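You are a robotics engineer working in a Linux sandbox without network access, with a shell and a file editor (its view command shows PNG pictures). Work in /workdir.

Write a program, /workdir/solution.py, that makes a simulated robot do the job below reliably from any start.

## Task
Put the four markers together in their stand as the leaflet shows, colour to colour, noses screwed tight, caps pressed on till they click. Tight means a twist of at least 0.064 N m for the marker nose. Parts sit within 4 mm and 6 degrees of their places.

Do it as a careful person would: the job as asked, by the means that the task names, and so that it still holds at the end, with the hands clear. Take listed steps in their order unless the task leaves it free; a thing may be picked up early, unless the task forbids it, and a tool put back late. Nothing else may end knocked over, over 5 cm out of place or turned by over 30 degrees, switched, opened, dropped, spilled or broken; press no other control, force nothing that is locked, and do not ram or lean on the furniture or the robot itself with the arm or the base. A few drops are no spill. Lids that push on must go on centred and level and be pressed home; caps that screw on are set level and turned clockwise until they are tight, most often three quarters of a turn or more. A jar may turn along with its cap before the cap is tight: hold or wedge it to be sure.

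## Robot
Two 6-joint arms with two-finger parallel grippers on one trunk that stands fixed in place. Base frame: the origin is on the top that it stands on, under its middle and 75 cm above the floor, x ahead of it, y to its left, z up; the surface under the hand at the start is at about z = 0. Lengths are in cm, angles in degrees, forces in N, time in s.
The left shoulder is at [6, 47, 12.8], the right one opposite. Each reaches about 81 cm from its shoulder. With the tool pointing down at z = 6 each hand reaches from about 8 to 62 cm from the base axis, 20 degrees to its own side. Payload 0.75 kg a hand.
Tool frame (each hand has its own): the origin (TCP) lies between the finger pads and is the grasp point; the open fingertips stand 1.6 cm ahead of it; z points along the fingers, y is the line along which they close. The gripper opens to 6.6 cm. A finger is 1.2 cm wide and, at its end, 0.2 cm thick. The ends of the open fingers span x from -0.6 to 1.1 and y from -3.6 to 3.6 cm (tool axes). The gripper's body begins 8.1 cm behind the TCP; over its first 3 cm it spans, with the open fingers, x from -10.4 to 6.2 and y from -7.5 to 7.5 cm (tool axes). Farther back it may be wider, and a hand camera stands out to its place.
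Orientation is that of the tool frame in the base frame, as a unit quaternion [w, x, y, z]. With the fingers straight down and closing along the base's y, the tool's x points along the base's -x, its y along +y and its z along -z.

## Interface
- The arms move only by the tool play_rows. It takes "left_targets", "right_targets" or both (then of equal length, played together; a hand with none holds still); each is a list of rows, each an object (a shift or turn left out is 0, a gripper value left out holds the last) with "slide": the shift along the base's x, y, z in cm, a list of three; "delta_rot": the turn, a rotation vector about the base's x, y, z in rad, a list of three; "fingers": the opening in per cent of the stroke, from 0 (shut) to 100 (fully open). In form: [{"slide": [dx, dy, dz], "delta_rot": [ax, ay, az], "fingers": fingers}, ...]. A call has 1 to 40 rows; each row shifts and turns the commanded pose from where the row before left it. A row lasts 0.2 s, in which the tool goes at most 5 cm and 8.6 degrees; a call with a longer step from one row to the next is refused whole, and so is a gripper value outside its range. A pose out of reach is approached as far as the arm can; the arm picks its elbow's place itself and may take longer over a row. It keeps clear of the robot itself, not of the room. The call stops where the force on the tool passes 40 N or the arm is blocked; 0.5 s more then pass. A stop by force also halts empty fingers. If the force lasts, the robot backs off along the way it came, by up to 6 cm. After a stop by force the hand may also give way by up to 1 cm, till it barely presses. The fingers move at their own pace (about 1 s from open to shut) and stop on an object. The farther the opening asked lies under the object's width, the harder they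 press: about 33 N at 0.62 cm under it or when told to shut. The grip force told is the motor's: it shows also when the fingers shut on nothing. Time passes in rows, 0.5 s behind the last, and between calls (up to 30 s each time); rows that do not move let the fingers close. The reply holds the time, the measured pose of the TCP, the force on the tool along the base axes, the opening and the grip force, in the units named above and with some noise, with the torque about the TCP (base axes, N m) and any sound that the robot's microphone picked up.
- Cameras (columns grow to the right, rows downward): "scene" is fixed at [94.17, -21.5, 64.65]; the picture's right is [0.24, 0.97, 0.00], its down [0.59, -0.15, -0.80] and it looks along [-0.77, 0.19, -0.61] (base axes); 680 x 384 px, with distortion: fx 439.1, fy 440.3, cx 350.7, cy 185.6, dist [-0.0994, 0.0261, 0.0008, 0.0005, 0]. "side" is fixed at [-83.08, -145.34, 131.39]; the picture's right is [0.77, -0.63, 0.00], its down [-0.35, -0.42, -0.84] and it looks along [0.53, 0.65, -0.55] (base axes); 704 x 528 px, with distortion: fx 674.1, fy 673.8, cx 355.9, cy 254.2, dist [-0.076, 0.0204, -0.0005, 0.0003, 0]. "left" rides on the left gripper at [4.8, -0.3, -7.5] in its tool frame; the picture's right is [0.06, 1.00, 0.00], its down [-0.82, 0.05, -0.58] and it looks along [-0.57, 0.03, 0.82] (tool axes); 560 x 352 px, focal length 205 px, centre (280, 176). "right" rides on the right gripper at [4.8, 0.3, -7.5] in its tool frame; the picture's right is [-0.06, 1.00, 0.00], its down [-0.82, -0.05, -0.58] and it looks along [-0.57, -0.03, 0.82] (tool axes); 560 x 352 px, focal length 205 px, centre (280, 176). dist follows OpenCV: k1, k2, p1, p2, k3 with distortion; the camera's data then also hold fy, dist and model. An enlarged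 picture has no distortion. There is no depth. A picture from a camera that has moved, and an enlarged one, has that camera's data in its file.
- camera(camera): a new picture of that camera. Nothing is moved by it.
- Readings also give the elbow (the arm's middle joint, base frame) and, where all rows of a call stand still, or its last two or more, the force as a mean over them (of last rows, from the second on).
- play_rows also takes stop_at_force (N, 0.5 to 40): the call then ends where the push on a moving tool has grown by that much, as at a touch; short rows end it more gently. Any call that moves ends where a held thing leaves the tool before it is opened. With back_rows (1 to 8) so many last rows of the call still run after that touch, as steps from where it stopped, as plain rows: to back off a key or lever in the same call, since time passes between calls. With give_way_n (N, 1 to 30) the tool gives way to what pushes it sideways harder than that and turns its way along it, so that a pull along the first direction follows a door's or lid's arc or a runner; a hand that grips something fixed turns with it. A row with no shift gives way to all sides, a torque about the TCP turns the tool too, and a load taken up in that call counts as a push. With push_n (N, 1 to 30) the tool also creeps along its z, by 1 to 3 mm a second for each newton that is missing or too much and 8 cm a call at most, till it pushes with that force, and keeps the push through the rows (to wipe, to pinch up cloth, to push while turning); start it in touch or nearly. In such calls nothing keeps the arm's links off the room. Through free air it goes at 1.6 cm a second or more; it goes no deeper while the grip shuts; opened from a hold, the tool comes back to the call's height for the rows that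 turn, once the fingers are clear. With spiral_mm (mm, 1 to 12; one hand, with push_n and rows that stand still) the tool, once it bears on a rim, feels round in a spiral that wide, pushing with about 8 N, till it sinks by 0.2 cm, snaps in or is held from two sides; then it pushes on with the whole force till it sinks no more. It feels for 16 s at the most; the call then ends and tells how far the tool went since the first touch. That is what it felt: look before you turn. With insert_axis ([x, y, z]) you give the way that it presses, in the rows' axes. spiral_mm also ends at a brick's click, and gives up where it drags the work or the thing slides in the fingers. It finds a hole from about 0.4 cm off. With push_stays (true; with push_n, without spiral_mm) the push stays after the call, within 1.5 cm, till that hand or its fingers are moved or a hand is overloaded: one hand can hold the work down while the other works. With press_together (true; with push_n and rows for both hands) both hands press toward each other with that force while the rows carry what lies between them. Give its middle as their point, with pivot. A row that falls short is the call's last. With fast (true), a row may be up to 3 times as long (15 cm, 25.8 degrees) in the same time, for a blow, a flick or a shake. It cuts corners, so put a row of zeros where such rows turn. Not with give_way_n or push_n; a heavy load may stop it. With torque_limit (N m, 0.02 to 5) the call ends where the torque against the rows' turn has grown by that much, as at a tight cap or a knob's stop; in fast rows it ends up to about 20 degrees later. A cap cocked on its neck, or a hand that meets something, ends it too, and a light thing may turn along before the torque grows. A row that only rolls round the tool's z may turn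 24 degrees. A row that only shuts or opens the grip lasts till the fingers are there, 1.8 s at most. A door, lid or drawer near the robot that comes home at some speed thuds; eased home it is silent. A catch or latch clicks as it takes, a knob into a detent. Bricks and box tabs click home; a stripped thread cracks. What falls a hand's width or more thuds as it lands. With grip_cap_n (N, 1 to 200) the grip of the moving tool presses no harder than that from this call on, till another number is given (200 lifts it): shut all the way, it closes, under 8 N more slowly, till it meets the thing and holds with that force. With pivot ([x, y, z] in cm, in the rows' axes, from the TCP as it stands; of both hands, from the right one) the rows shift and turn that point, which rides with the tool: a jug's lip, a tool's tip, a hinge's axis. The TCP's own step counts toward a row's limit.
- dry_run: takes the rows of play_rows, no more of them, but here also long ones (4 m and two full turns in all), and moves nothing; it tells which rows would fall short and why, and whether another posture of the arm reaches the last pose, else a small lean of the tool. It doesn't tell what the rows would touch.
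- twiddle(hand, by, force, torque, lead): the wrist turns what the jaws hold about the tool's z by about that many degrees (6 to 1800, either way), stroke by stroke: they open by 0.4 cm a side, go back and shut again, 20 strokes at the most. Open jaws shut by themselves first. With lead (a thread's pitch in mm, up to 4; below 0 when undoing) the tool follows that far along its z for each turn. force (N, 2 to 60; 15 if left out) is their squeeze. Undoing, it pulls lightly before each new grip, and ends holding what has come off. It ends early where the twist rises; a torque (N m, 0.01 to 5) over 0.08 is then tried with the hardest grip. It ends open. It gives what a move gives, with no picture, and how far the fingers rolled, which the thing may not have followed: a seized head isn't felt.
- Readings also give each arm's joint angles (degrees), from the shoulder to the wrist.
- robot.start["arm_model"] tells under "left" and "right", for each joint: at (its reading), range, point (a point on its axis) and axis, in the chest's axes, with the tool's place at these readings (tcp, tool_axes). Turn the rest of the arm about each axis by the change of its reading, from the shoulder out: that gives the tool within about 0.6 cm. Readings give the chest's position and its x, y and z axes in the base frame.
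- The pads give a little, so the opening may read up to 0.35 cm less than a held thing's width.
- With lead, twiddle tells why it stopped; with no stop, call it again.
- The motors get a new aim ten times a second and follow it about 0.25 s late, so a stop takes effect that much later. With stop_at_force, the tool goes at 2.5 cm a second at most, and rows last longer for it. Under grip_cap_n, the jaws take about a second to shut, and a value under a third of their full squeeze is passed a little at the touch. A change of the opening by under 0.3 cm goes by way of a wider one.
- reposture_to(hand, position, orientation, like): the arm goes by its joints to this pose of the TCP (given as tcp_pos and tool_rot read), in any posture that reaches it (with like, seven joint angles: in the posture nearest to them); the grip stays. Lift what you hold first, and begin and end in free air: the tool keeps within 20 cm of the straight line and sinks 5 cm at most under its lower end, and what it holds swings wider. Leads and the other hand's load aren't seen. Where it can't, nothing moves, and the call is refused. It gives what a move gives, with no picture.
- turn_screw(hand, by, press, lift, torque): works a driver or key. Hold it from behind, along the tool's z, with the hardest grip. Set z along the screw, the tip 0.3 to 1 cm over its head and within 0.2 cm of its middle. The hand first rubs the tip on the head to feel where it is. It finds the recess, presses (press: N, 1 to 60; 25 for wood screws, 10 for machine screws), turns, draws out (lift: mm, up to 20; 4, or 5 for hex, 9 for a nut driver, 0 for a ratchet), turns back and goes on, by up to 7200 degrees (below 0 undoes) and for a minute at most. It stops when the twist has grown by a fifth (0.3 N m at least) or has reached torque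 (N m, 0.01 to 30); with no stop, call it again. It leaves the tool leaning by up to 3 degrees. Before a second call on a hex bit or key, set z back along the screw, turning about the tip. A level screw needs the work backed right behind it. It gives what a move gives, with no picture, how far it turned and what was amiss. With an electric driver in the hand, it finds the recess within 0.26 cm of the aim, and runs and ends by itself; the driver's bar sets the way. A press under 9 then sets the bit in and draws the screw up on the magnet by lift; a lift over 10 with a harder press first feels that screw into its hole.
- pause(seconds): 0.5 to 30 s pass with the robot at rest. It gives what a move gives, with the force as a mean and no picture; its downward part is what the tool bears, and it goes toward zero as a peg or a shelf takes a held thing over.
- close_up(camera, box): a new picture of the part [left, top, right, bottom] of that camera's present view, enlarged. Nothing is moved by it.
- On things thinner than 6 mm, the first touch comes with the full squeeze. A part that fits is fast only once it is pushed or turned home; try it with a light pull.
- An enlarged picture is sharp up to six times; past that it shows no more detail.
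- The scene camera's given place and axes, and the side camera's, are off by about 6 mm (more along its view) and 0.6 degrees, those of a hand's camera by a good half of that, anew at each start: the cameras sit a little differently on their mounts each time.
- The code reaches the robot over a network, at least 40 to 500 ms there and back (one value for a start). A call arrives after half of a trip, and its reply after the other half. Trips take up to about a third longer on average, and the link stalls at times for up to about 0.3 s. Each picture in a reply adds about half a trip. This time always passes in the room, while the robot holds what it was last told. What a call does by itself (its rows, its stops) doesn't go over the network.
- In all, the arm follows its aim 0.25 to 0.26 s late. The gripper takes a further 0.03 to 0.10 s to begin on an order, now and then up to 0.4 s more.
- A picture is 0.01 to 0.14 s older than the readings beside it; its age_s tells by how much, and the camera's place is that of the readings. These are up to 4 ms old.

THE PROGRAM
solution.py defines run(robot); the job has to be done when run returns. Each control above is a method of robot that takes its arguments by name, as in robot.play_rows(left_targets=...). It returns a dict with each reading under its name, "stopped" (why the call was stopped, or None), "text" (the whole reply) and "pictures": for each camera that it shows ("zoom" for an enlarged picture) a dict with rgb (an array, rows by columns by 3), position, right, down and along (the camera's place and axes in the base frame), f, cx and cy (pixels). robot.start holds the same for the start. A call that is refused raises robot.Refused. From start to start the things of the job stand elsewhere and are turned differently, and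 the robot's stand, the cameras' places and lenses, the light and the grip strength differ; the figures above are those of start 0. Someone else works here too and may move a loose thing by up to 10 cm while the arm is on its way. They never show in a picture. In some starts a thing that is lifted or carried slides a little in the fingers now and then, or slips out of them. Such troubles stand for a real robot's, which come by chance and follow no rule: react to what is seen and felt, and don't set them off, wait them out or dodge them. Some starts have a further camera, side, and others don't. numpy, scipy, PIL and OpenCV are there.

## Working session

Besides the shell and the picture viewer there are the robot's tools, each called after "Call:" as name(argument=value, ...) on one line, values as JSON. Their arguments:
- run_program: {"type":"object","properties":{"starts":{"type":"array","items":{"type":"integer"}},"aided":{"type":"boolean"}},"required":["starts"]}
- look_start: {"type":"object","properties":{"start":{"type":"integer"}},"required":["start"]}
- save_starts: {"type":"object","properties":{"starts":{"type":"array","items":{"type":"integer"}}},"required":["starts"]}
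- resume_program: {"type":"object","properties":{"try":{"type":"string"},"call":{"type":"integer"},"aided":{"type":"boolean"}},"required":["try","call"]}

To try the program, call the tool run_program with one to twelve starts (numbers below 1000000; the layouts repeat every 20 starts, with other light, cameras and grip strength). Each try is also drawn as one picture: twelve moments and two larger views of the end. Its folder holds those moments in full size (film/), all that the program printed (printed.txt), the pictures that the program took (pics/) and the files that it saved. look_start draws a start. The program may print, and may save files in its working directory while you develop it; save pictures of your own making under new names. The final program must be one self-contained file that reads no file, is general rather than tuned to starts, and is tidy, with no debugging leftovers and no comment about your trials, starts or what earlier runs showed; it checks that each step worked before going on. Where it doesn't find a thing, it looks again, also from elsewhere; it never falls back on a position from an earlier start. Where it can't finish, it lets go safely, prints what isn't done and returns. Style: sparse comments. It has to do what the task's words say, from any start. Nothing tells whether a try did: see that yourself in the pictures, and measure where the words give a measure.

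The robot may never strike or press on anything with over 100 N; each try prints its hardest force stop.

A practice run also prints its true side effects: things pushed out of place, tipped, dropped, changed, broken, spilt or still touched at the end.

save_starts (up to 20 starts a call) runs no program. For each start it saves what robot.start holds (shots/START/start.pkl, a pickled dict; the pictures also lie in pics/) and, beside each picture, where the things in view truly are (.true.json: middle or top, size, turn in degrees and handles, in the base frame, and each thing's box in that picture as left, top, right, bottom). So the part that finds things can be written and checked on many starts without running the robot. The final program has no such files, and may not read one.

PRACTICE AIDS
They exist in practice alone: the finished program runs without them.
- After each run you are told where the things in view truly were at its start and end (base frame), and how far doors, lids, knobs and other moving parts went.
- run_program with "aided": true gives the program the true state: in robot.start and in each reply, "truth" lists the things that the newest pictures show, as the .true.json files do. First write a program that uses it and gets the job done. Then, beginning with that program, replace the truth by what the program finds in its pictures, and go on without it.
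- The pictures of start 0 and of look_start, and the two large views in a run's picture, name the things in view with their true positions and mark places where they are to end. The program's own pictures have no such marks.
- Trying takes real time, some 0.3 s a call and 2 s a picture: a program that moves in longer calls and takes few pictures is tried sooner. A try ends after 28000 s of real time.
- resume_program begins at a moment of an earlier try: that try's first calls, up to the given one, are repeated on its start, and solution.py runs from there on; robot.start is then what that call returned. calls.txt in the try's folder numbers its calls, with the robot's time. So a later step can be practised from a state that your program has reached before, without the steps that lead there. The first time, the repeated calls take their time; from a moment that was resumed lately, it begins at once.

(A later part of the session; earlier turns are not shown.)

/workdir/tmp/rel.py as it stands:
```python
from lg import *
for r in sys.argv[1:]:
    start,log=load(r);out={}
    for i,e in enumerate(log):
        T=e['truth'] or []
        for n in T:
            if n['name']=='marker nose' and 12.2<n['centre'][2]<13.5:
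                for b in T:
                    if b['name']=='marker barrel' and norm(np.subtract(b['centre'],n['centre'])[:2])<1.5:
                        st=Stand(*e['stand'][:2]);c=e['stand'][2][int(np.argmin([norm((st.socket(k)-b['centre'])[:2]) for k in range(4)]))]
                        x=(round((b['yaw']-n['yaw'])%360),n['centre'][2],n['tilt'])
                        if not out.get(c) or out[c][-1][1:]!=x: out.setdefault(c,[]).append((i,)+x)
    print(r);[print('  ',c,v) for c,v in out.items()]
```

```bash
cd /workdir; cat src/z_main.py
```

```text
# ---------------------------------------------------------------- the job

FULL_THREAD = 1180 * DEG
TIGHT = 0.09                                    # N m; the job asks for 0.064
IN_SOCKET = stiffness([0.07, 0.07, 0.02], 0.1)


class Job(Surveyor):
    def __init__(self, robot):
        super().__init__(robot)
        self.done = set()
        self.tries = dict.fromkeys(itertools.product(KINDS, COLOURS), 0)
        self.trouble = None
        self.known_ends = []                    # lying caps whose open end is known

    # ------------------------------------------------------------ looking closely

    def follow_stand(self, views, others=()):
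        """Fits the cameras and the stand to each other."""
        old, things = copy.copy(self.stand), self.screens() + list(others)
        cameras = [(view, stiffness(0.25, 0.35)) for view in views]
        shifts = [ring_shift(view, old, things) for view in views]
        share, count, _ = refine(cameras, [(self.stand, ON_TABLE)], (14, 10, 7, 5, 3, 3), things, shifts)
        note("  stand", np.round(share, 2), count, self.stand.o - old.o, np.linalg.norm(shifts, axis=1))  #D
        if share[0] < 0.65:
            self.stand = old
            raise Trouble("the stand is not where it was")
        self.square_up()

    def sight(self, arm, part):
        """The part as the hand's camera finds it from close by, in the arm's own reckoning."""
        view = self.look(arm.side, part.at(0.6 * part.length), 18 if part.key in self.fitted else part.length + 6)
        seen = self.sight_fitted(view, part.key) if part.key in self.fitted else self.sight_loose(view, part)
        return seen.into(*view.tool).out_of(*arm.pose())

    def sight_fitted(self, view, key):
        self.follow_stand([view])
        part = self.parts[key]
        seen = part.moved(part.o)
        share = refine([(view, None)], [(seen, IN_SOCKET)], (7, 5, 3, 3), self.things([part]))[0][0]
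        note(" sight", part, seen.middle - part.middle, "share %.2f" % share)  #D
        return seen if share > 0.7 and not part.askew else part.moved(part.o)

    def sight_loose(self, view, part):
        seen, agree = copy.copy(part), 1
        leeway = stiffness([0.3, 0.3, 0.02], 0.5) if part.upright else stiffness([0.3, 0.3, 0.03], [0.7, 0.7, 5])
        if not (part.tall and part.upright):
            votes = [self.votes(view, [part])]
            floor = part.o[2] - (0 if part.upright else part.shape["lying"][1])
            seen = place_part(votes, part, part.middle, floor, None if part.upright else [heading(part.axis)])
            agree = judge(votes, seen)[1]
        guesses = [seen.moved(seen.o + shift, seen.axis) for shift in [0, *(0.25 * circle(4))]]
        shares = [refine([(view, None)], [(guess, leeway)], (10, 7, 5, 3, 3, 3), self.things([part]))[0][0] for guess in guesses]
        share, seen = max(shares), guesses[int(np.argmax(np.add(shares, [0.05, 0, 0, 0, 0])))]
        note(" sight", part, seen.middle - part.middle, seen.axis, "share %.2f agree %.2f" % (share, agree))  #D
        if share < 0.4 or agree < 0.4 or norm(seen.middle - part.middle) > 1.5:
            raise Trouble("the %s is not where it was" % part)
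        return seen

    def find_open_end(self, cap):
        """A lying cap the right way round: its open end shows dark, and failing that it is the one nearer the board."""
        ends, hollow = [cap, cap.reversed()], []
        for end in ends:
            eye = self.vantage(self.arms.values(), end.o, end.at(np.array([-0.1, -0.5])),
                               lambda yaw: (wrap(yaw - heading(end.axis)) / (18 * DEG)) ** 2, skip=[cap], near=16)
            if eye:
                view = self.look(eye.side, cap.middle, 10)
                floor = cap.o[2] - cap.shape["lying"][1]
                seen = place_part([self.votes(view, [cap])], end, end.middle, floor, [heading(end.axis)])
                refine([(view, None)], [(seen, stiffness([0.3, 0.3, 0.15], [0.7, 0.7, 5]))], (8, 6, 4, 3, 3), self.things([cap]))
                dark, shown = hollowness(view, seen, self.things([cap]))
                note(" end", end.o, dark, shown)  #D
            hollow.append(dark - 0.3 if eye and shown else 0)
        near = [min([board.distance(end.o) for board in self.boards], default=0) for end in ends]
        return ends[int(hollow[1] - hollow[0] + 0.1 * np.sign(near[0] - near[1]) > 0)]

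    def measure(self, arm, eye):
        """Looks at the load over its mouth with both hands' cameras; returns where it has to go and how well it showed."""
        held = arm.held()
        mouth = self.mouth(held)
        own = self.look(arm.side, held.at(0.5), 14)
        side = self.look(eye.side, (held.at(3) + mouth.o * [1, 1, 0] + UP) / 2, max(held.o[2] + 5, 16))
        self.follow_stand([own, side], [held])
        cameras = [(own, stiffness(0.15, 0.3)), (side, stiffness(0.15, 0.3))]
        column = [(self.stand, None)] + [(part, IN_SOCKET) for part in self.column(held.colour)]
        others = [part for part in self.screens() if part not in self.column(held.colour)]
        if len(column) > 1:
            refine(cameras, column, (7, 5, 4, 3), others + [held])
        p, R = own.tool
        votes = [self.near_votes(own), self.near_votes(side)]
        guesses = [arm.load.out_of(p, R), match_held(votes, arm.load.out_of(p, R), p, R)]
        leeway = stiffness([0.2, 0.06, 0.2], [0.7, 2, 2], R, held.axis * grip_height(arm.load))
        fits = [refine([(own, None), (side, None)], [(guess, leeway)], (10, 8, 6, 4, 3), self.screens() + [self.stand])[0][0] for guess in guesses]
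        note("  guesses", np.round(fits, 2), guesses[1].o - guesses[0].o)  #D
        seen = guesses[int(np.argmax(fits))]
        shares = refine(cameras, [(seen, leeway)] + column, (4, 3, 3), others)[0]
        note("  align", np.round(shares, 2), "agree %.2f" % judge(votes, seen)[1], "slid", seen.into(*own.tool).o - arm.load.o, "tilt", seen.axis[:2] / DEG, "miss", seen.o - self.mouth(held).o, "tool", own.tool[0] - arm.pose()[0])  #D
        if shares[0] > 0.4:
            arm.load = seen.into(*own.tool)
        held, seen = arm.held(), arm.load.out_of(*own.tool)
        return held.moved(held.o + self.mouth(held).o - seen.o, turn_to(seen.axis, UP) @ held.axis), shares[0]

    def inspect(self, key, eye=None):
        """Checks from the side that the part is on its marker; notes its pose and returns its height over its seat."""
        part = self.parts.setdefault(key, self.seat(Part(*key)))
        top, favoured = part.at(part.length)[2], self.random.uniform(0, 2 * np.pi)
        middle = self.on_axis(part.colour, top / 2 + 1)
        try:
            eye = eye or self.vantage(self.arms.values(), part.at(part.length - 2), part.at(np.linspace(0.3, 1, 4) * part.length),
                                      lambda yaw: 0.3 * self.tries[key] * np.cos(yaw - favoured),
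                                      skip=self.column(part.colour) + [part, self.stand])
        finally:
            self.fitted.discard(key)
            del self.parts[key]
        if eye is None:
            raise Trouble("no hand can look at the %s" % part)
        view = self.look(eye.side, middle, top + 6)
        self.follow_stand([view], [part])
        seen = self.match_fitted(view, self.seat(part))
        height = seen.o[2] - self.seat(part).o[2]
        self.parts[key] = seen
        self.fitted.add(key)
        return height

    def match_fitted(self, view, seat):
        """The pose of a part that is at its seat, somewhat above it, or cocked on its barrel."""
        def fit(guess, shift, turn):
            leeway = stiffness([shift, shift, 0.25], turn)
            share = refine([(view, None)], [(guess, leeway)], (8, 6, 4, 3, 3), self.screens() + [self.stand])[0][0]
            return share - 0.04 * turn - 0.04 * abs(guess.o[2] - seat.o[2]), guess

        votes = [self.near_votes(view)]
        fits = [fit(seat.raised(dz), 0.07, 0.4) for dz in (0, 0.3, 0.6, 0.9, 1.4, 2.0, 2.6)]
        for tilt in np.array([7, 14, 21]) * DEG if seat.kind == "nose" else []:
            cocked = [seat.moved(seat.o + dz * UP, rot(tilt * hinge) @ UP) for hinge in circle(12) for dz in (0.5, 0.8)]
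            fits.append(fit(cocked[likeliest(votes, cocked)], 0.18, 3.0))
        merit, seen = max(fits, key=lambda option: option[0])
        note(" inspect", seat, seen.o - seat.o, seen.axis[:2] / DEG, "merit %.2f agree %.2f" % (merit, judge(votes, seen)[1]))  #D
        shows_colour = judge(votes, seen)[1] > 0.5
        if not (merit > 0.62 if seat.kind == "cartridge" else merit > 0.55 and shows_colour):
            raise Trouble("the %s is not on its marker" % seat)
        return seen

    # ------------------------------------------------------------ taking and leaving

    def approach(self, arm, part, load, spin, opening=None):
        """Looks at the part from close by and brings the open fingers around it; returns it as seen."""
        def around(it):
            return tool_pose(load, it.moved(it.at(grip_height(load)) - grip_height(load) * UP) if it.upright else it, spin)

        p, R = around(part)
        back = standoff(load)
        path = [arm.solve(p + away, R, margin=1.0) for away in (-back * R[:, 2], 0, 3.5 * UP)]
        self.make_room(arm, [q for q in path if q is not None])
        self.go(arm, path[0], opening or opening_for(part))
        seen = self.sight(arm, part)
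        p, R = around(seen)
        arm.settle(p - (back - 1.8) * R[:, 2], R, 0.1, onward=R[:, 2])
        for _ in range(3):
            if not arm.slide(p, R, pace=0.8, rest=1) or arm.is_at(p, R, 0.22, onward=R[:, 2]):
                break
        note(" at grip", (arm.pose()[0] - p) @ R)  #D
        if arm.stopped or not arm.is_at(p, R, 0.45, onward=R[:, 2]):
            raise Trouble("the fingers did not get around the %s" % part)
        return seen

    @staticmethod
    def pinch(arm, part):
        if not -0.4 < arm.grip(0) - 2 * part.radius < 0.25:
            raise Trouble("the fingers did not close on the %s" % part)

    def pick(self, part, arm, load, spin):
        note("pick", part, part.middle, arm.side, "lean %.0f spin %.0f" % (np.arctan2(-load.axis[0], -load.axis[2]) / DEG, spin / DEG))  #D
        seen = self.approach(arm, part, load, spin)
        self.pinch(arm, part)
        del self.parts[part.key]
        arm.load = seen.into(*arm.pose())
        arm.load.o[1] -= arm.load.at(grip_height(arm.load))[1]
        if not arm.slide(arm.pose()[0] + 3.5 * UP, pace=1.2):
            raise Trouble("the %s did not come free" % part)

    @staticmethod
    def let_go(arm, load):
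        arm.load = None
        a = arm.pose()[0]  #D
        arm.grip(opening_for(load) - 0.2)
        note("   let go", arm.pose()[0] - a)  #D
        arm.resync()
        p, R = arm.pose()
        arm.slide(p - standoff(load) * R[:, 2], pace=1.5)

    @staticmethod
    def sink(arm, z, force, pace):
        """Lowers the load's foot to the height z or until it bears on something; returns by how much it is short."""
        for _ in range(3):
            short = arm.held().o[2] - z
            if short < 0.1:
                break
            free = arm.slide(arm.pose()[0] - short * UP, pace=pace, free=False, stop_at_force=force)
            if arm.clicked or not free and arm.held().o[2] - z > short - 0.25:
                break
        note("  sink", "short %.2f" % (arm.held().o[2] - z), arm.stopped, arm.clicked, arm.reply[arm.side + "_force"])  #D
        return arm.held().o[2] - z

    def put_down(self, arm, rest, spin):
        note("put down", rest, rest.middle, rest.axis)  #D
        load, arm.clicked = arm.load, False
        p, R = tool_pose(load, rest, spin)
        self.make_room(arm, [arm.solve(p + 3.5 * UP, R, margin=1.0)])
        self.go(arm, arm.solve(p + 3.5 * UP, R, margin=1.0))
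        arm.settle(p + 1.5 * UP, R, 0.3)
        self.sink(arm, rest.o[2] - 0.4, 4, 0.15)
        self.let_go(arm, load)
        self.parts[load.key] = rest
        self.known_ends.append(rest)

    def put_aside(self, arm):
        """Sets the load down on the free table, if possible where it can be taken up better."""
        held = arm.held()
        detour = self.detour(held, [(0, arm, arm.load, 0)])
        if detour:
            return self.put_down(arm, *detour[2:])
        for rest in self.spare_places(held, []):
            way = self.best_spin(arm, arm.load, rest, 3.5)
            if way:
                return self.put_down(arm, rest, way[1])
        raise Trouble("there is no place to set the %s down" % held)

    def fetch(self, key):
        """Takes the part up so that it can go into the stand, if need be by way of a spare place."""
        part = self.parts[key]
        if part.kind == "cap" and not part.upright and part not in self.known_ends:
            part = self.parts[key] = self.find_open_end(part)
        for last in (False, False, True):
            part = self.parts[key]
            grips = self.grips(part)
            direct = self.direct(grips, [part])
            limit = direct[0] - 3 if direct else np.inf
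            detour = self.detour(part, grips, limit) if grips and limit > 7 and not last else None
            if direct and not detour:
                self.pick(part, *direct[1:])
                return direct[1]
            if not detour:
                break
            _, (_, arm, load, spin), rest, spin_there = detour
            self.pick(part, arm, load, spin)
            self.put_down(arm, rest, spin_there)
        raise Trouble("no hand can take the %s to the stand" % part)

    # ------------------------------------------------------------ putting in

    @staticmethod
    def enter(arm, goal, tolerance):
        """Steers the load's foot down through the goal, or until it bears on something; returns how deep it got."""
        for attempt in range(6):
            miss = goal - arm.held().o
            for _ in range(5):
                if miss[2] < -0.42:
                    arm.nudge(0.8 * miss, [min(0.35, -miss[2] - 0.2)])
                    miss = goal - arm.held().o
            note("   over", miss * 10)  #D
            if norm(miss[:2]) < tolerance + 0.01 * attempt or attempt == 5:
                break
            arm.nudge(0.8 * miss, [-(1.7 + miss[2]) / 2] * 2 + [0.35] * 2)
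        depth = miss[2]
        for _ in range(3):
            free = arm.nudge(np.zeros(3), [0.12] * max(int((0.65 - depth) / 0.12), 2), stop_at_force=4)
            depth = goal[2] - arm.held().o[2]
            note("   enter", (goal - arm.held().o) * 10, arm.stopped, arm.reply[arm.side + "_force"])  #D
            if depth > (0.25 if free else -0.12):
                break
        return depth

    def drive_home(self, arm, eye, aim, depth):
        """Takes the load from its mouth down to where it is let go; False if it bears on the rim or sticks."""
        load = arm.load
        z = aim.o[2] + self.release(load).o[2] - self.mouth(load).o[2]
        if load.kind == "nose":
            arm.push(4, 3)
            aim, shown = self.measure(arm, eye)
            return shown > 0.4 and aim.o[2] - arm.held().o[2] > 0.09
        if depth < 0.25:
            return False
        if load.kind != "cap":
            return self.sink(arm, z - 0.05, 6, 0.4) < 0.55
        if self.sink(arm, z - 0.2, 5, 0.15) > 1.2:
            return False
        self.press(arm)
        return True

    @staticmethod
    def press(arm):
        for push in (9, 14, 20):
            arm.push(push, 8)
            note("  press", push, arm.clicked)  #D
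            if arm.clicked:
                break
        arm.ease_off()

    def post_eye(self, eye, aim, spin, busy, used):
        """Sends the free hand to watch the mouth from across the holder's view, and not from the headings used."""
        def bias(yaw):
            return 4 * np.cos(yaw - spin) ** 2 + sum(3 * max(1 - abs(wrap(yaw - old)) / (45 * DEG), 0) for old in used)

        shown = (aim.at(np.array([-1, 0.1, HOVER + 0.3]))[:, None] + 1.2 * circle(4)).reshape(-1, 3)
        if not self.vantage([eye], aim.o, shown, bias, busy, self.column(aim.colour) + [self.stand]):
            raise Trouble("the %s hand cannot watch the %s go in" % (eye.side, aim))
        used.append(heading(aim.o - eye.camera_pose(eye.q)[0]))

    def insert(self, arm):
        """Puts the load into or onto its marker and lets go; returns the arm that watched."""
        way = self.way_in(arm, arm.load)
        if way is None:
            self.put_aside(arm)
            return self.insert(self.fetch(self.known_ends[-1].key))
        spin, eye, aim, gap = way[1], self.partner(arm), self.mouth(arm.load), self.first_hover(arm.load)
        note("insert", aim, aim.o, "spin %.0f" % (spin / DEG))  #D
        busy = [arm.solve(*tool_pose(arm.load, at, spin), margin=1.0) for at in (aim.raised(gap), aim, self.release(arm.load))]
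        busy, used, bumps, doubts = [q for q in busy if q is not None], [], 0, 0
        self.make_room(arm, busy)
        self.go(arm, busy[0])
        arm.clicked = False
        for _ in range(13):
            if bumps // 2 + doubts == len(used):
                self.post_eye(eye, aim, spin, busy, used)
            arm.settle(*tool_pose(arm.load, aim.raised(gap), spin), 0.15 if gap == HOVER else 0.5, tip=arm.load.o)
            seen_aim, shown = self.measure(arm, eye)
            if shown < (0.66, 0.58, 0.5, 0.4)[doubts]:
                doubts += 1
                if doubts > 3:
                    raise Trouble("the %s is not in the fingers as it should be" % arm.load)
                continue
            low, gap, aim, held = gap == HOVER, HOVER, seen_aim, arm.held()
            if not low or angle(held.axis, aim.axis) > (2 + bumps / 2) * DEG or norm((held.o - aim.o)[:2]) > 0.4:
                continue
            feel = 0.07 * (bumps > 2) * level(2.2 * bumps)
            if self.drive_home(arm, eye, aim, self.enter(arm, aim.o + feel, 0.12 if held.kind == "cap" else 0.05)):
                self.let_go(arm, arm.load)
                return eye
            arm.slide(arm.pose()[0] + UP * (aim.o[2] + HOVER + 0.5 - arm.held().o[2]), pace=1.0)
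            bumps += 1
            if held.kind == "cap" and bumps == 2:
                arm.load = arm.load.reversed()
                raise Trouble("the %s is the wrong way up" % held)
        raise Trouble("the %s does not go in" % arm.load)

    # ------------------------------------------------------------ screwing

    @staticmethod
    def swing(arm, centre, by, step, **options):
        """Turns the hand clockwise about the upright through centre; returns how far it got."""
        p, R = arm.pose()
        if R[2, 2] < -0.99:
            arm.roll(by, step, **options)
        else:
            turns = [rot_z(-a) for a in np.linspace(0, by, int(abs(by) / (min(step, 7.5) * DEG)) + 2)[1:]]
            path = [arm.solve(centre + turn @ (p - centre), turn @ R, margin=0.5) for turn in turns]
            arm.follow(list(itertools.takewhile(lambda q: q is not None, path)), free=not options, **options)
        return by / 2 + wrap(heading(R[:, 1]) - heading(arm.pose()[1][:, 1]) - by / 2)

    def screw(self, nose, push):
        """Runs the nose down its thread and tightens it; True if the twist rose to the limit twice.

        The push keeps the barrel from turning in its socket until the nose is tight."""
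        high = nose.o[2] - self.seat(nose).o[2]
        arm, load, first, last = self.strokes(nose.moved(nose.o))
        spin, turned, stops = (first + last) / 2, 0.0, 0
        note("screw", nose, arm.side, "lean %.0f" % (np.arctan2(-load.axis[0], -load.axis[2]) / DEG), first / DEG, last / DEG)  #D
        sweep = [arm.solve(*tool_pose(load, nose.moved(nose.o), a), margin=1.0) for a in np.linspace(first, last, 9)]
        self.make_room(arm, [q for q in sweep if q is not None])
        seen = self.approach(arm, nose, load, spin, 5.6 if nose.askew else None)
        if nose.askew:
            self.pinch(arm, nose)
            arm.grip(opening_for(nose))

        def stroke(span, step, push, limit):
            nonlocal spin, turned
            span = min(first - last, span)
            start, at = (first + last + span) / 2, seen.raised(-high * min(turned / FULL_THREAD, 1))
            self.swing(arm, at.o, spin - start, 23)
            if not arm.is_at(*tool_pose(load, at, start), 0.12):
                arm.settle(*tool_pose(load, at, start), 0.1, tries=2)
            self.pinch(arm, nose)
            pushing = arm.push(push, 3)
            gone = self.swing(arm, at.o, span, step, torque_limit=limit, **pushing)
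            on_collar = load.out_of(*arm.pose()).o[2] > at.o[2] - 1.3
            stopped = "torque" in (arm.stopped or "") and span - gone > 1.5 * step * DEG and on_collar
            note("  stroke", push, "%.0f of %.0f" % (gone / DEG, span / DEG), stopped, "w %.2f" % arm.width, load.out_of(*arm.pose()).o - at.o, arm.reply[arm.side + "_force"], (arm.stopped or "")[:60])  #D
            arm.ease_off()
            a = load.out_of(*arm.pose()).o - at.o, (arm.stopped or "")[:17], arm.reply[arm.side + "_force"]  #D
            arm.grip(opening_for(nose))
            note("   eased", *a, load.out_of(*arm.pose()).o - at.o)  #D
            arm.resync()
            spin, turned = start - gone, turned + max(gone, 20 * DEG)
            return stopped

        while high > 0.2 and turned < FULL_THREAD and stops < 2:
            stops += stroke(max(FULL_THREAD + 20 * DEG - turned, 120 * DEG), 15, 8, 0.1)
        stops = 0
        for _ in range(9):
            stops += stroke(80 * DEG, 6, push, TIGHT)
            if stops == 2:
                stroke(70 * DEG, 3, push, 2 * TIGHT)
                stroke(70 * DEG, 3, push, 2 * TIGHT)
                break
        self.let_go(arm, load)
        return stops == 2

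    # ------------------------------------------------------------ the steps in their order

    def press_again(self, cap):
        grips = self.grips(cap, self.column(cap.colour))
        if not grips:
            raise Trouble("no hand can press the %s" % cap)
        _, arm, load, spin = grips[0]
        self.pinch(arm, self.approach(arm, cap, load, spin))
        arm.clicked = False
        self.press(arm)
        self.let_go(arm, load)

    def install(self, key):
        part, clicked = Part(*key), False
        if key in self.fitted or key in self.missing():
            height = self.inspect(key)
        else:
            holder = [arm for arm in self.arms.values() if arm.load and arm.load.key == key]
            eye = self.insert(holder[0] if holder else self.fetch(key))
            height, clicked = self.inspect(key, eye), self.partner(eye).clicked
        if part.kind == "nose":
            tight = self.screw(self.parts[key], 16 + min(self.tries[key], 3))
            height = self.inspect(key)
            if not tight:
                raise Trouble("the %s is not tight" % part)
        if part.kind == "cap" and (height > 0.25 or not clicked):
            self.press_again(self.parts[key])
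            height = self.inspect(key)
        if height > (0.22 if part.kind == "nose" else 0.3):
            raise Trouble("the %s stands %.1f cm too high" % (part, height))
        self.done.add(key)

    def next_task(self):
        """The leaflet's order: all barrels, all cartridges, all noses, all caps; the far markers first."""
        for arm in self.arms.values():
            if arm.load and self.tries[arm.load.key] < 5:
                return arm.load.key
        for before, kind in zip((None,) + KINDS, KINDS):
            ready = [colour for colour in COLOURS if (kind, colour) not in self.done and self.tries[kind, colour] < 5
                     and (before is None or (before, colour) in self.done)]
            if ready:
                return kind, min(ready, key=lambda colour: (self.tries[kind, colour] // 2, -self.arms["left"].reach(self.on_axis(colour, 0))))
        return None

    def withdraw(self, arm):
        """Takes the hand out of whatever it was doing, and home."""
        arm.play([{}, {}])
        p, R = arm.pose()
        if arm.load:
            held = arm.held()
            over = norm((held.o - self.mouth(held).o)[:2]) < 1.5
            path = arm.line(p + UP * (max(self.mouth(held).o[2] + 2 - held.o[2], 1) if over else 3), step=1.0)
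        else:
            arm.grip(max(arm.width, 4.0))
            path = arm.line(p - 6 * R[:, 2], step=1.0) if p[2] < 20 else None
        if path:
            arm.follow(path, 1.0)
        if arm.load and self.tries[arm.load.key] >= 3:
            self.put_aside(arm)
        self.park(arm)

    def attempt(self, step, *arguments):
        try:
            step(*arguments)
            return True
        except (Trouble, self.robot.Refused) as trouble:
            note("TROUBLE", trouble)  #D
            self.trouble = trouble
            return False

    def clear_hands(self):
        for arm in sorted(self.arms.values(), key=lambda arm: arm.pose()[0][2] - 20 * bool(arm.load)):
            if not self.attempt(self.withdraw, arm):
                self.attempt(self.withdraw, arm)

    def work(self):
        self.first_survey()
        while key := self.next_task():
            if not self.attempt(self.install, key):
                print("%s %s: %s" % (key[1], key[0], self.trouble))
                self.tries[key] += 1
                for arm in self.arms.values():
                    arm.snags.append(arm.q)
                self.clear_hands()
                if key not in self.missing() or not self.attempt(self.inspect, key):
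                    self.attempt(self.survey, (), key)


def run(robot):
    job = Job(robot)
    watch(job)  #D
    if not job.attempt(job.work):
        print("stopped:", job.trouble)
    job.clear_hands()
    left = ["%s %s" % key[::-1] for key in job.tries if key not in job.done]
    print("not done: " + ", ".join(left) if left else "all four markers are assembled")
```

Call:
run_program(starts=[344,340], aided=true)

```text
start 344: the program ran to its end; ended at 701 s after 371 calls; force stops 0; side effects: none; picture: runs/024_start344/film.png
truly, at the start (base frame, cm): marker stand middle [35.4, 0.3, 1.9], turned 0.0 degrees; marker barrel middle [41.0, 34.1, 5.6], turned -89.0 degrees; ink cartridge middle [35.3, 27.0, 6.1], turned -89.0 degrees; marker barrel middle [29.4, 34.0, 5.6], turned -89.0 degrees; ink cartridge middle [46.9, 27.1, 6.1], turned -89.0 degrees; marker barrel middle [46.8, 34.1, 5.6], turned -89.0 degrees; ink cartridge middle [29.5, 27.0, 6.1], turned -89.0 degrees; marker barrel middle [35.2, 34.0, 5.6], turned -89.0 degrees; ink cartridge middle [41.1, 27.1, 6.1], turned -89.0 degrees; marker nose middle [38.5, -33.7, 3.0], turned 175.0 degrees; nib cap middle [38.7, -8.2, 2.0], turned -170.0 degrees; marker nose middle [46.1, 13.2, 3.0], turned 52.0 degrees; nib cap middle [31.8, -21.8, 2.8], turned -104.0 degrees; marker nose middle [18.0, -19.0, 1.1], turned 46.0 degrees; nib cap middle [46.5, -32.7, 2.0], turned -171.0 degrees; marker nose middle [29.5, -8.2, 3.0], turned 165.0 degrees
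truly, at the end (base frame, cm): marker stand middle [35.4, 0.3, 1.9], turned 0.0 degrees; marker barrel middle [41.0, 34.1, 5.6], turned -89.0 degrees; ink cartridge middle [35.3, 27.0, 6.1], turned -89.0 degrees; marker barrel middle [29.4, 34.0, 5.6], turned -89.0 degrees; ink cartridge middle [46.9, 27.1, 6.1], turned -89.0 degrees; marker barrel middle [38.6, 0.9, 5.5], turned -139.0 degrees; ink cartridge middle [38.7, 0.9, 6.4], turned -93.0 degrees; marker barrel middle [45.4, 0.8, 5.5], turned 163.0 degrees; ink cartridge middle [45.4, 0.9, 6.4], turned 68.0 degrees; marker nose middle [38.5, -33.7, 3.0], turned 175.0 degrees; nib cap middle [38.7, -8.2, 2.0], turned -170.0 degrees; marker nose middle [46.1, 13.2, 3.0], turned 52.0 degrees; nib cap middle [31.8, -21.8, 2.8], turned -104.0 degrees; marker nose middle [18.0, -19.0, 1.1], turned 46.0 degrees; nib cap middle [46.5, -32.7, 2.0], turned -171.0 degrees; marker nose middle [45.4, 0.8, 12.4], turned 162.0 degrees
stopped: the green nose is not tight
not done: red barrel, black barrel, red cartridge, black cartridge, red nose, green nose, blue nose, black nose, red cap, green cap, blue cap, black cap
clock 701 cpu 48 real 1016 pics 56

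start 340: the program ran to its end; ended at 428 s after 230 calls; force stops 0; side effects: none; picture: runs/024_start340/film.png
truly, at the start (base frame, cm): marker stand middle [27.9, 2.9, 1.9], turned -94.0 degrees; marker barrel middle [36.9, 29.0, 5.6], turned -90.0 degrees; ink cartridge middle [31.1, 22.0, 6.1], turned -90.0 degrees; marker barrel middle [25.3, 29.0, 5.6], turned -90.0 degrees; ink cartridge middle [42.7, 22.0, 6.1], turned -90.0 degrees; marker barrel middle [42.7, 29.0, 5.6], turned -90.0 degrees; ink cartridge middle [25.3, 22.0, 6.1], turned -90.0 degrees; marker barrel middle [31.1, 29.0, 5.6], turned -90.0 degrees; ink cartridge middle [36.9, 22.0, 6.1], turned -90.0 degrees; marker nose middle [20.1, -22.7, 3.0], turned -129.0 degrees; nib cap middle [18.1, -8.6, 2.0], turned -71.0 degrees; marker nose middle [19.5, 8.6, 3.0], turned 70.0 degrees; nib cap middle [41.3, -35.6, 2.0], turned -1.0 degrees; marker nose middle [46.6, -9.1, 3.0], turned -130.0 degrees; nib cap middle [14.2, -26.1, 2.0], turned -147.0 degrees; marker nose middle [29.4, -20.0, 3.8], turned -81.0 degrees
truly, at the end (base frame, cm): marker stand middle [27.9, 2.9, 1.9], turned -94.0 degrees; marker barrel middle [29.2, 12.8, 5.5], turned -71.0 degrees; ink cartridge middle [29.2, 12.8, 6.4], turned -162.0 degrees; marker barrel middle [25.3, 29.0, 5.6], turned -90.0 degrees; ink cartridge middle [42.7, 22.0, 6.1], turned -90.0 degrees; marker barrel middle [42.7, 29.0, 5.6], turned -90.0 degrees; ink cartridge middle [25.3, 22.0, 6.1], turned -90.0 degrees; marker barrel middle [31.1, 29.0, 5.6], turned -90.0 degrees; ink cartridge middle [36.9, 22.0, 6.1], turned -90.0 degrees; marker nose middle [29.2, 12.8, 12.4], turned 90.0 degrees; nib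 cap middle [18.1, -8.6, 2.0], turned -71.0 degrees; marker nose middle [19.5, 8.6, 3.0], turned 70.0 degrees; nib cap middle [41.3, -35.6, 2.0], turned -1.0 degrees; marker nose middle [46.6, -9.1, 3.0], turned -130.0 degrees; nib cap middle [14.2, -26.1, 2.0], turned -147.0 degrees; marker nose middle [29.4, -20.0, 3.8], turned -81.0 degrees
stopped: the black cap is not where it was
not done: red barrel, green barrel, blue barrel, red cartridge, green cartridge, blue cartridge, red nose, green nose, blue nose, red cap, green cap, blue cap, black cap
clock 428 cpu 41 real 603 pics 43
```

```bash
cd /workdir; ls runs/024_start344 | head -20; grep -n "screw\|stroke\|eased\|let go\|TROUBLE\|inspect" runs/024_start344/notes.txt | cut -c1-230 | head -70
```

```text
calls.txt
film
film.png
log.pkl
notes.txt
pics
printed.txt
solution.py
26: 122.4 #67 p24    let go [-0.12  0.02 -0.42]
28: 123.9 #69 p25  inspect green barrel [ 0.1   0.05 -0.09] [ 0.12 -0.  ] merit 0.87 agree 0.84
51: 194.6 #118 p32    let go [-0.07  0.13 -0.31]
53: 196.1 #120 p33  inspect blue barrel [ 0.04  0.03 -0.04] [0.3  0.23] merit 0.83 agree 0.91
69: 243.0 #146 p38    let go [-0.08 -0.06 -0.09]
71: 244.3 #148 p39  inspect green cartridge [-0.05  0.03  0.04] [-0.28  0.24] merit 0.96 agree 0.00
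85: 282.0 #171 p44    let go [-0.01  0.   -0.06]
87: 283.5 #173 p45  inspect blue cartridge [-0.01  0.01 -0.01] [-0.08  0.11] merit 0.98 agree 0.00
104: 330.7 #204 p52    let go [-0.09  0.09 -0.45]
106: 332.4 #206 p53  inspect green nose [0.01 0.05 0.58] [-0.06  0.01] merit 0.78 agree 0.97
107: 332.4 #206 p53 screw green nose left lean 36 10.664440271128411 -109.33555972887157
111: 359.5 #219 p54   stroke 8 119 of 120 False w 2.47 [-0.08 -0.34 -0.3 ] [-5.8, 4.2, 9.8] 
112: 361.9 #221 p54    eased [-0.11 -0.32 -0.28] stopped in row 3  [-0.7, 0.1, 0.6] [-0.11 -0.33 -0.27]
113: 378.1 #227 p54   stroke 8 119 of 120 False w 2.39 [-0.13 -0.31 -0.13] [-3.8, 3.4, 10.3] 
114: 380.6 #229 p54    eased [-0.11 -0.32 -0.11] stopped in row 3  [3.2, -1.7, 1.2] [-0.11 -0.33 -0.1 ]
115: 396.6 #235 p54   stroke 8 119 of 120 False w 2.45 [-0.1  -0.25 -0.41] [-4.1, 3.8, 9.7] 
116: 398.8 #237 p54    eased [-0.12 -0.23 -0.39] stopped in row 2  [-0.1, 1.1, -0.6] [-0.12 -0.23 -0.39]
117: 415.6 #243 p54   stroke 8 119 of 120 False w 2.47 [-0.08 -0.3   0.21] [-3.9, 3.3, 8.7] 
118: 418.0 #245 p54    eased [-0.07 -0.31  0.22] stopped in row 3  [0.6, -1.0, 0.9] [-0.07 -0.31  0.23]
119: 432.3 #250 p54   stroke 8 119 of 120 False w 2.38 [-0.03 -0.25 -0.42] [-4.9, 3.9, 10.1] 
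120: 434.7 #252 p54    eased [-0.06 -0.25 -0.39] stopped in row 3  [-0.2, 0.0, 1.1] [-0.01 -0.28 -0.43]
121: 451.1 #258 p54   stroke 8 119 of 120 False w 2.43 [-0.16 -0.47 -0.15] [-4.5, 3.3, 10.1] 
122: 453.6 #260 p54    eased [-0.17 -0.36 -0.15] stopped in row 3  [3.4, -1.6, 1.2] [-0.16 -0.38 -0.15]
123: 469.9 #266 p54   stroke 8 119 of 120 False w 2.46 [-0.09 -0.07 -0.19] [-3.8, 2.2, 9.0] 
124: 472.4 #268 p54    eased [-0.1   0.04 -0.19] stopped in row 4  [1.5, -1.1, 0.5] [-0.1   0.04 -0.19]
125: 488.7 #274 p54   stroke 8 119 of 120 False w 2.37 [-0.25 -0.5  -0.07] [-5.0, 4.4, 10.3] 
126: 491.1 #276 p54    eased [-0.3  -0.49 -0.04] stopped in row 3  [1.8, -1.3, 1.6] [-0.29 -0.5  -0.03]
127: 507.1 #282 p54   stroke 8 119 of 120 False w 2.45 [-0.13 -0.45 -0.41] [-3.3, 3.4, 10.3] 
128: 509.5 #284 p54    eased [-0.17 -0.34 -0.39] stopped in row 3  [0.1, 1.6, 1.2] [-0.17 -0.34 -0.39]
129: 525.8 #290 p54   stroke 8 119 of 120 False w 2.48 [-0.16 -0.36 -0.12] [-2.1, 2.3, 9.3] 
130: 528.2 #292 p54    eased [-0.16 -0.37 -0.11] stopped in row 3  [1.9, -1.0, 2.8] [-0.15 -0.37 -0.11]
131: 542.9 #298 p54   stroke 16 78 of 80 False w 2.42 [ 0.05 -0.38 -0.22] [-3.4, 3.3, 17.5] 
132: 545.2 #300 p54    eased [ 0.08 -0.4  -0.2 ] stopped in row 3  [2.5, -0.8, 3.2] [ 0.11 -0.34 -0.24]
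133: 559.1 #305 p54   stroke 16 78 of 80 False w 2.37 [ 0.05 -0.3  -0.66] [-4.6, 1.7, 18.4] 
134: 561.5 #307 p54    eased [ 0.06 -0.31 -0.63] stopped in row 2  [-0.9, 1.3, 1.1] [ 0.05 -0.32 -0.62]
135: 576.5 #313 p54   stroke 16 78 of 80 False w 2.38 [ 0.09 -0.42 -0.09] [-4.3, 3.5, 18.6] 
136: 579.0 #315 p54    eased [ 0.12 -0.43 -0.05] stopped in row 3  [2.2, -1.1, 1.6] [ 0.11 -0.45 -0.05]
137: 594.3 #321 p54   stroke 16 78 of 80 False w 2.37 [ 0.05 -0.27 -0.51] [-4.7, 4.6, 18.8] 
138: 596.6 #323 p54    eased [ 0.04 -0.27 -0.47] stopped in row 3  [-1.4, 2.1, 2.1] [ 0.03 -0.29 -0.47]
139: 612.0 #328 p54   stroke 16 78 of 80 False w 2.40 [ 0.09 -0.37 -0.46] [-5.5, 4.3, 19.1] 
140: 614.4 #330 p54    eased [ 0.1  -0.37 -0.43] stopped in row 3  [2.2, -1.0, 2.6] [ 0.1  -0.39 -0.42]
141: 630.0 #336 p54   stroke 16 78 of 80 False w 2.39 [ 0.07 -0.39  0.12] [-4.1, 5.0, 19.8] 
142: 632.4 #338 p54    eased [ 0.09 -0.38  0.16] stopped in row 2  [-0.1, 0.2, 2.1] [ 0.08 -0.39  0.16]
143: 647.1 #343 p54   stroke 16 78 of 80 False w 2.41 [-0.02 -0.3  -0.41] [-4.7, 4.9, 18.5] 
144: 649.6 #345 p54    eased [ 0.   -0.29 -0.38] stopped in row 3  [-0.7, 0.8, 1.2] [-0.01 -0.31 -0.37]
145: 665.7 #351 p54   stroke 16 78 of 80 False w 2.37 [ 0.07 -0.3  -0.27] [-4.1, 3.8, 18.5] 
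146: 668.5 #353 p54    eased [ 0.03 -0.26 -0.23] stopped in row 5  [1.7, -0.9, 1.3] [ 0.03 -0.26 -0.23]
147: 684.7 #359 p54   stroke 16 78 of 80 False w 2.39 [ 0.   -0.32 -0.37] [-4.5, 4.3, 18.1] 
148: 687.1 #361 p54    eased [ 0.   -0.32 -0.34] stopped in row 3  [0.5, -0.4, 1.0] [-0.02 -0.33 -0.33]
149: 688.4 #362 p54    let go [-0.01 -0.02  0.  ]
151: 691.8 #365 p55  inspect green nose [ 0.08  0.01 -0.  ] [0.03 0.21] merit 0.82 agree 0.87
152: 691.8 #365 p55 TROUBLE the green nose is not tight
```

```bash
cd /workdir; grep -n "screw\|stroke\|eased\|let go\|TROUBLE\|inspect\|sight\|pick" runs/024_start340/notes.txt | cut -c1-230 | head -70; cat tmp/n.sh; cd tmp; timeout 100 python3 rel.py 24:340 | tail -20
```

```text
12:  63.5 #42 p19 pick black barrel [36.5  28.8   5.55] left lean 0 spin 210
13:  88.3 #44 p20  sight black barrel [ 0.01  0.12 -0.  ] [-0.  0.  1.] share 0.94 agree 1.00
25: 130.6 #67 p24    let go [ 0.01  0.34 -0.24]
27: 132.1 #69 p25  inspect black barrel [ 0.02  0.03 -0.05] [0.43 0.14] merit 0.89 agree 0.91
28: 132.1 #69 p25 pick black cartridge [30.7 21.8  6.1] left lean 0 spin 225
29: 137.0 #71 p26  sight black cartridge [0.05 0.19 0.  ] [-0.01 -0.01  1.  ] share 0.86 agree 1.00
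41: 177.2 #93 p30    let go [-0.03 -0.   -0.03]
43: 178.5 #95 p31  inspect black cartridge [-0.   -0.    0.03] [-0.03 -0.02] merit 0.92 agree 0.00
44: 178.5 #95 p31 pick black nose [ 19.69 -22.8    3.  ] right lean 28 spin 165
45: 181.9 #97 p32  sight black nose [-0.05 -0.08  0.  ] [0.01 0.   1.  ] share 0.78 agree 0.98
63: 233.8 #133 p38    let go [-0.02  0.    0.01]
65: 235.5 #135 p39  inspect black nose [0.05 0.06 0.6 ] [-0.08  0.02] merit 0.78 agree 0.95
66: 235.5 #135 p39 screw black nose left lean 0 93.49964370552644 -206.50035629447356
68: 244.3 #138 p40  sight black nose [0.03 0.05 0.  ] share 0.83
70: 265.3 #148 p40   stroke 8 300 of 300 False w 2.45 [ 0.14 -0.13 -0.05] [-0.8, 1.3, 8.0] 
71: 267.6 #150 p40    eased [ 0.09 -0.04 -0.05] stopped in row 3  [-0.5, 0.2, 1.0] [-0.04  0.24  0.13]
72: 278.8 #154 p40   stroke 8 300 of 300 False w 2.40 [ 0.02 -0.02 -0.15] [-0.9, 1.0, 10.0] 
73: 281.7 #156 p40    eased [-0.08  0.12 -0.12] stopped in row 4  [-0.6, 2.2, 0.2] [-0.23  0.33  0.01]
74: 296.1 #162 p40   stroke 8 300 of 300 False w 2.44 [-0.01 -0.06 -0.64] [-0.3, 0.7, 8.8] 
75: 298.4 #164 p40    eased [-0.09  0.1  -0.62] stopped in row 3  [-1.5, 1.6, 0.3] [-0.22  0.21 -0.5 ]
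76: 312.9 #170 p40   stroke 8 300 of 300 False w 2.47 [-0.05 -0.1   0.02] [-0.3, 1.1, 5.9] 
77: 315.3 #172 p40    eased [-0.19  0.13  0.06] stopped in row 3  [-0.7, 2.1, -1.2] [-0.32  0.25  0.09]
78: 329.6 #178 p40   stroke 16 80 of 80 False w 2.42 [-0.06 -0.43 -0.18] [-1.3, 0.1, 19.0] 
79: 332.3 #180 p40    eased [-0.05 -0.14 -0.14] stopped in row 5  [0.0, -0.7, 3.7] [-0.05 -0.15 -0.14]
80: 342.0 #186 p40   stroke 16 20 of 80 True w 2.36 [ 0.09 -0.19 -0.19] [-1.4, 2.2, 3.9] stopped in row 5 (left hand): the torque grew by the amount 
81: 343.3 #187 p40    eased [ 0.09 -0.19 -0.19] stopped in row 5  [-1.4, 2.2, 3.9] [ 0.09 -0.19 -0.19]
82: 355.8 #193 p40   stroke 16 73 of 80 False w 2.39 [-0.04 -0.45 -0.74] [0.1, -0.1, 4.2] stopped in row 14 (left hand): the torque grew by the amount
83: 356.9 #194 p40    eased [-0.04 -0.45 -0.74] stopped in row 14 [0.1, -0.1, 4.2] [-0.04 -0.45 -0.73]
84: 366.9 #200 p40   stroke 16 21 of 80 True w 2.41 [ 0.1  -0.27 -0.14] [0.2, 1.3, 4.1] stopped in row 6 (left hand): the torque grew by the amount 
85: 368.0 #201 p40    eased [ 0.1  -0.27 -0.14] stopped in row 6  [0.2, 1.3, 4.1] [ 0.1  -0.27 -0.14]
86: 383.6 #207 p40   stroke 16 69 of 70 False w 2.38 [ 0.01 -0.16 -0.48] [-1.5, 0.9, 14.8] 
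87: 386.2 #209 p40    eased [-0.04 -0.06 -0.48] stopped in row 3  [0.6, -0.5, 5.3] [-0.04 -0.06 -0.48]
88: 402.8 #215 p40   stroke 16 69 of 70 False w 2.39 [-0.06 -0.43 -0.04] [-1.2, -0.9, 18.8] 
89: 405.6 #217 p40    eased [-0.14 -0.07 -0.05] stopped in row 5  [-1.1, 1.9, 2.2] [-0.15 -0.21 -0.04]
90: 407.0 #218 p40    let go [ 0.07 -0.01 -0.01]
92: 410.9 #221 p41  inspect black nose [0.04 0.03 0.02] [-0.27  0.05] merit 0.82 agree 0.83
93: 410.9 #221 p41 pick black cap [17.69 -8.7   2.  ] left lean 15 spin 285
94: 414.9 #223 p42  sight black cap [-0.77  1.54 -0.  ] [-0. -0.  1.] share 0.26 agree 0.88
95: 414.9 #223 p42 TROUBLE the black cap is not where it was
#!/bin/bash
# n.sh run start [from clock] [to clock]
awk -v a=${3:-0} -v b=${4:-99999} '$1>=a && $1<=b' /workdir/runs/$(printf %03d $1)_start$2/notes.txt | grep -v "  rack\|guesses\|^ *[0-9.]* #[0-9]* p[0-9]*   stand" | sed 's/stopped in row \([0-9]*\) ([a-z]* hand): the force on the tool changed[^[]*got/STOP\1/; s/  */ /g' | cut -c1-190
24:340
   black [(37, 200, 13.0, 1), (39, 200, 13.0, 0), (41, 199, 12.4, 0)]
```

```bash
cd /workdir/tmp; timeout 100 python3 rel.py 24:344 | tail -20; cat rel.py
```

```text
24:344
   green [(51, 1, 13.0, 0), (55, 1, 12.4, 0)]
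from lg import *
for r in sys.argv[1:]:
    start,log=load(r);out={}
    for i,e in enumerate(log):
        T=e['truth'] or []
        for n in T:
            if n['name']=='marker nose' and 12.2<n['centre'][2]<13.5:
                for b in T:
                    if b['name']=='marker barrel' and norm(np.subtract(b['centre'],n['centre'])[:2])<1.5:
                        st=Stand(*e['stand'][:2]);c=e['stand'][2][int(np.argmin([norm((st.socket(k)-b['centre'])[:2]) for k in range(4)]))]
                        x=(round((b['yaw']-n['yaw'])%360),n['centre'][2],n['tilt'])
                        if not out.get(c) or out[c][-1][1:]!=x: out.setdefault(c,[]).append((i,)+x)
    print(r);[print('  ',c,v) for c,v in out.items()]
```

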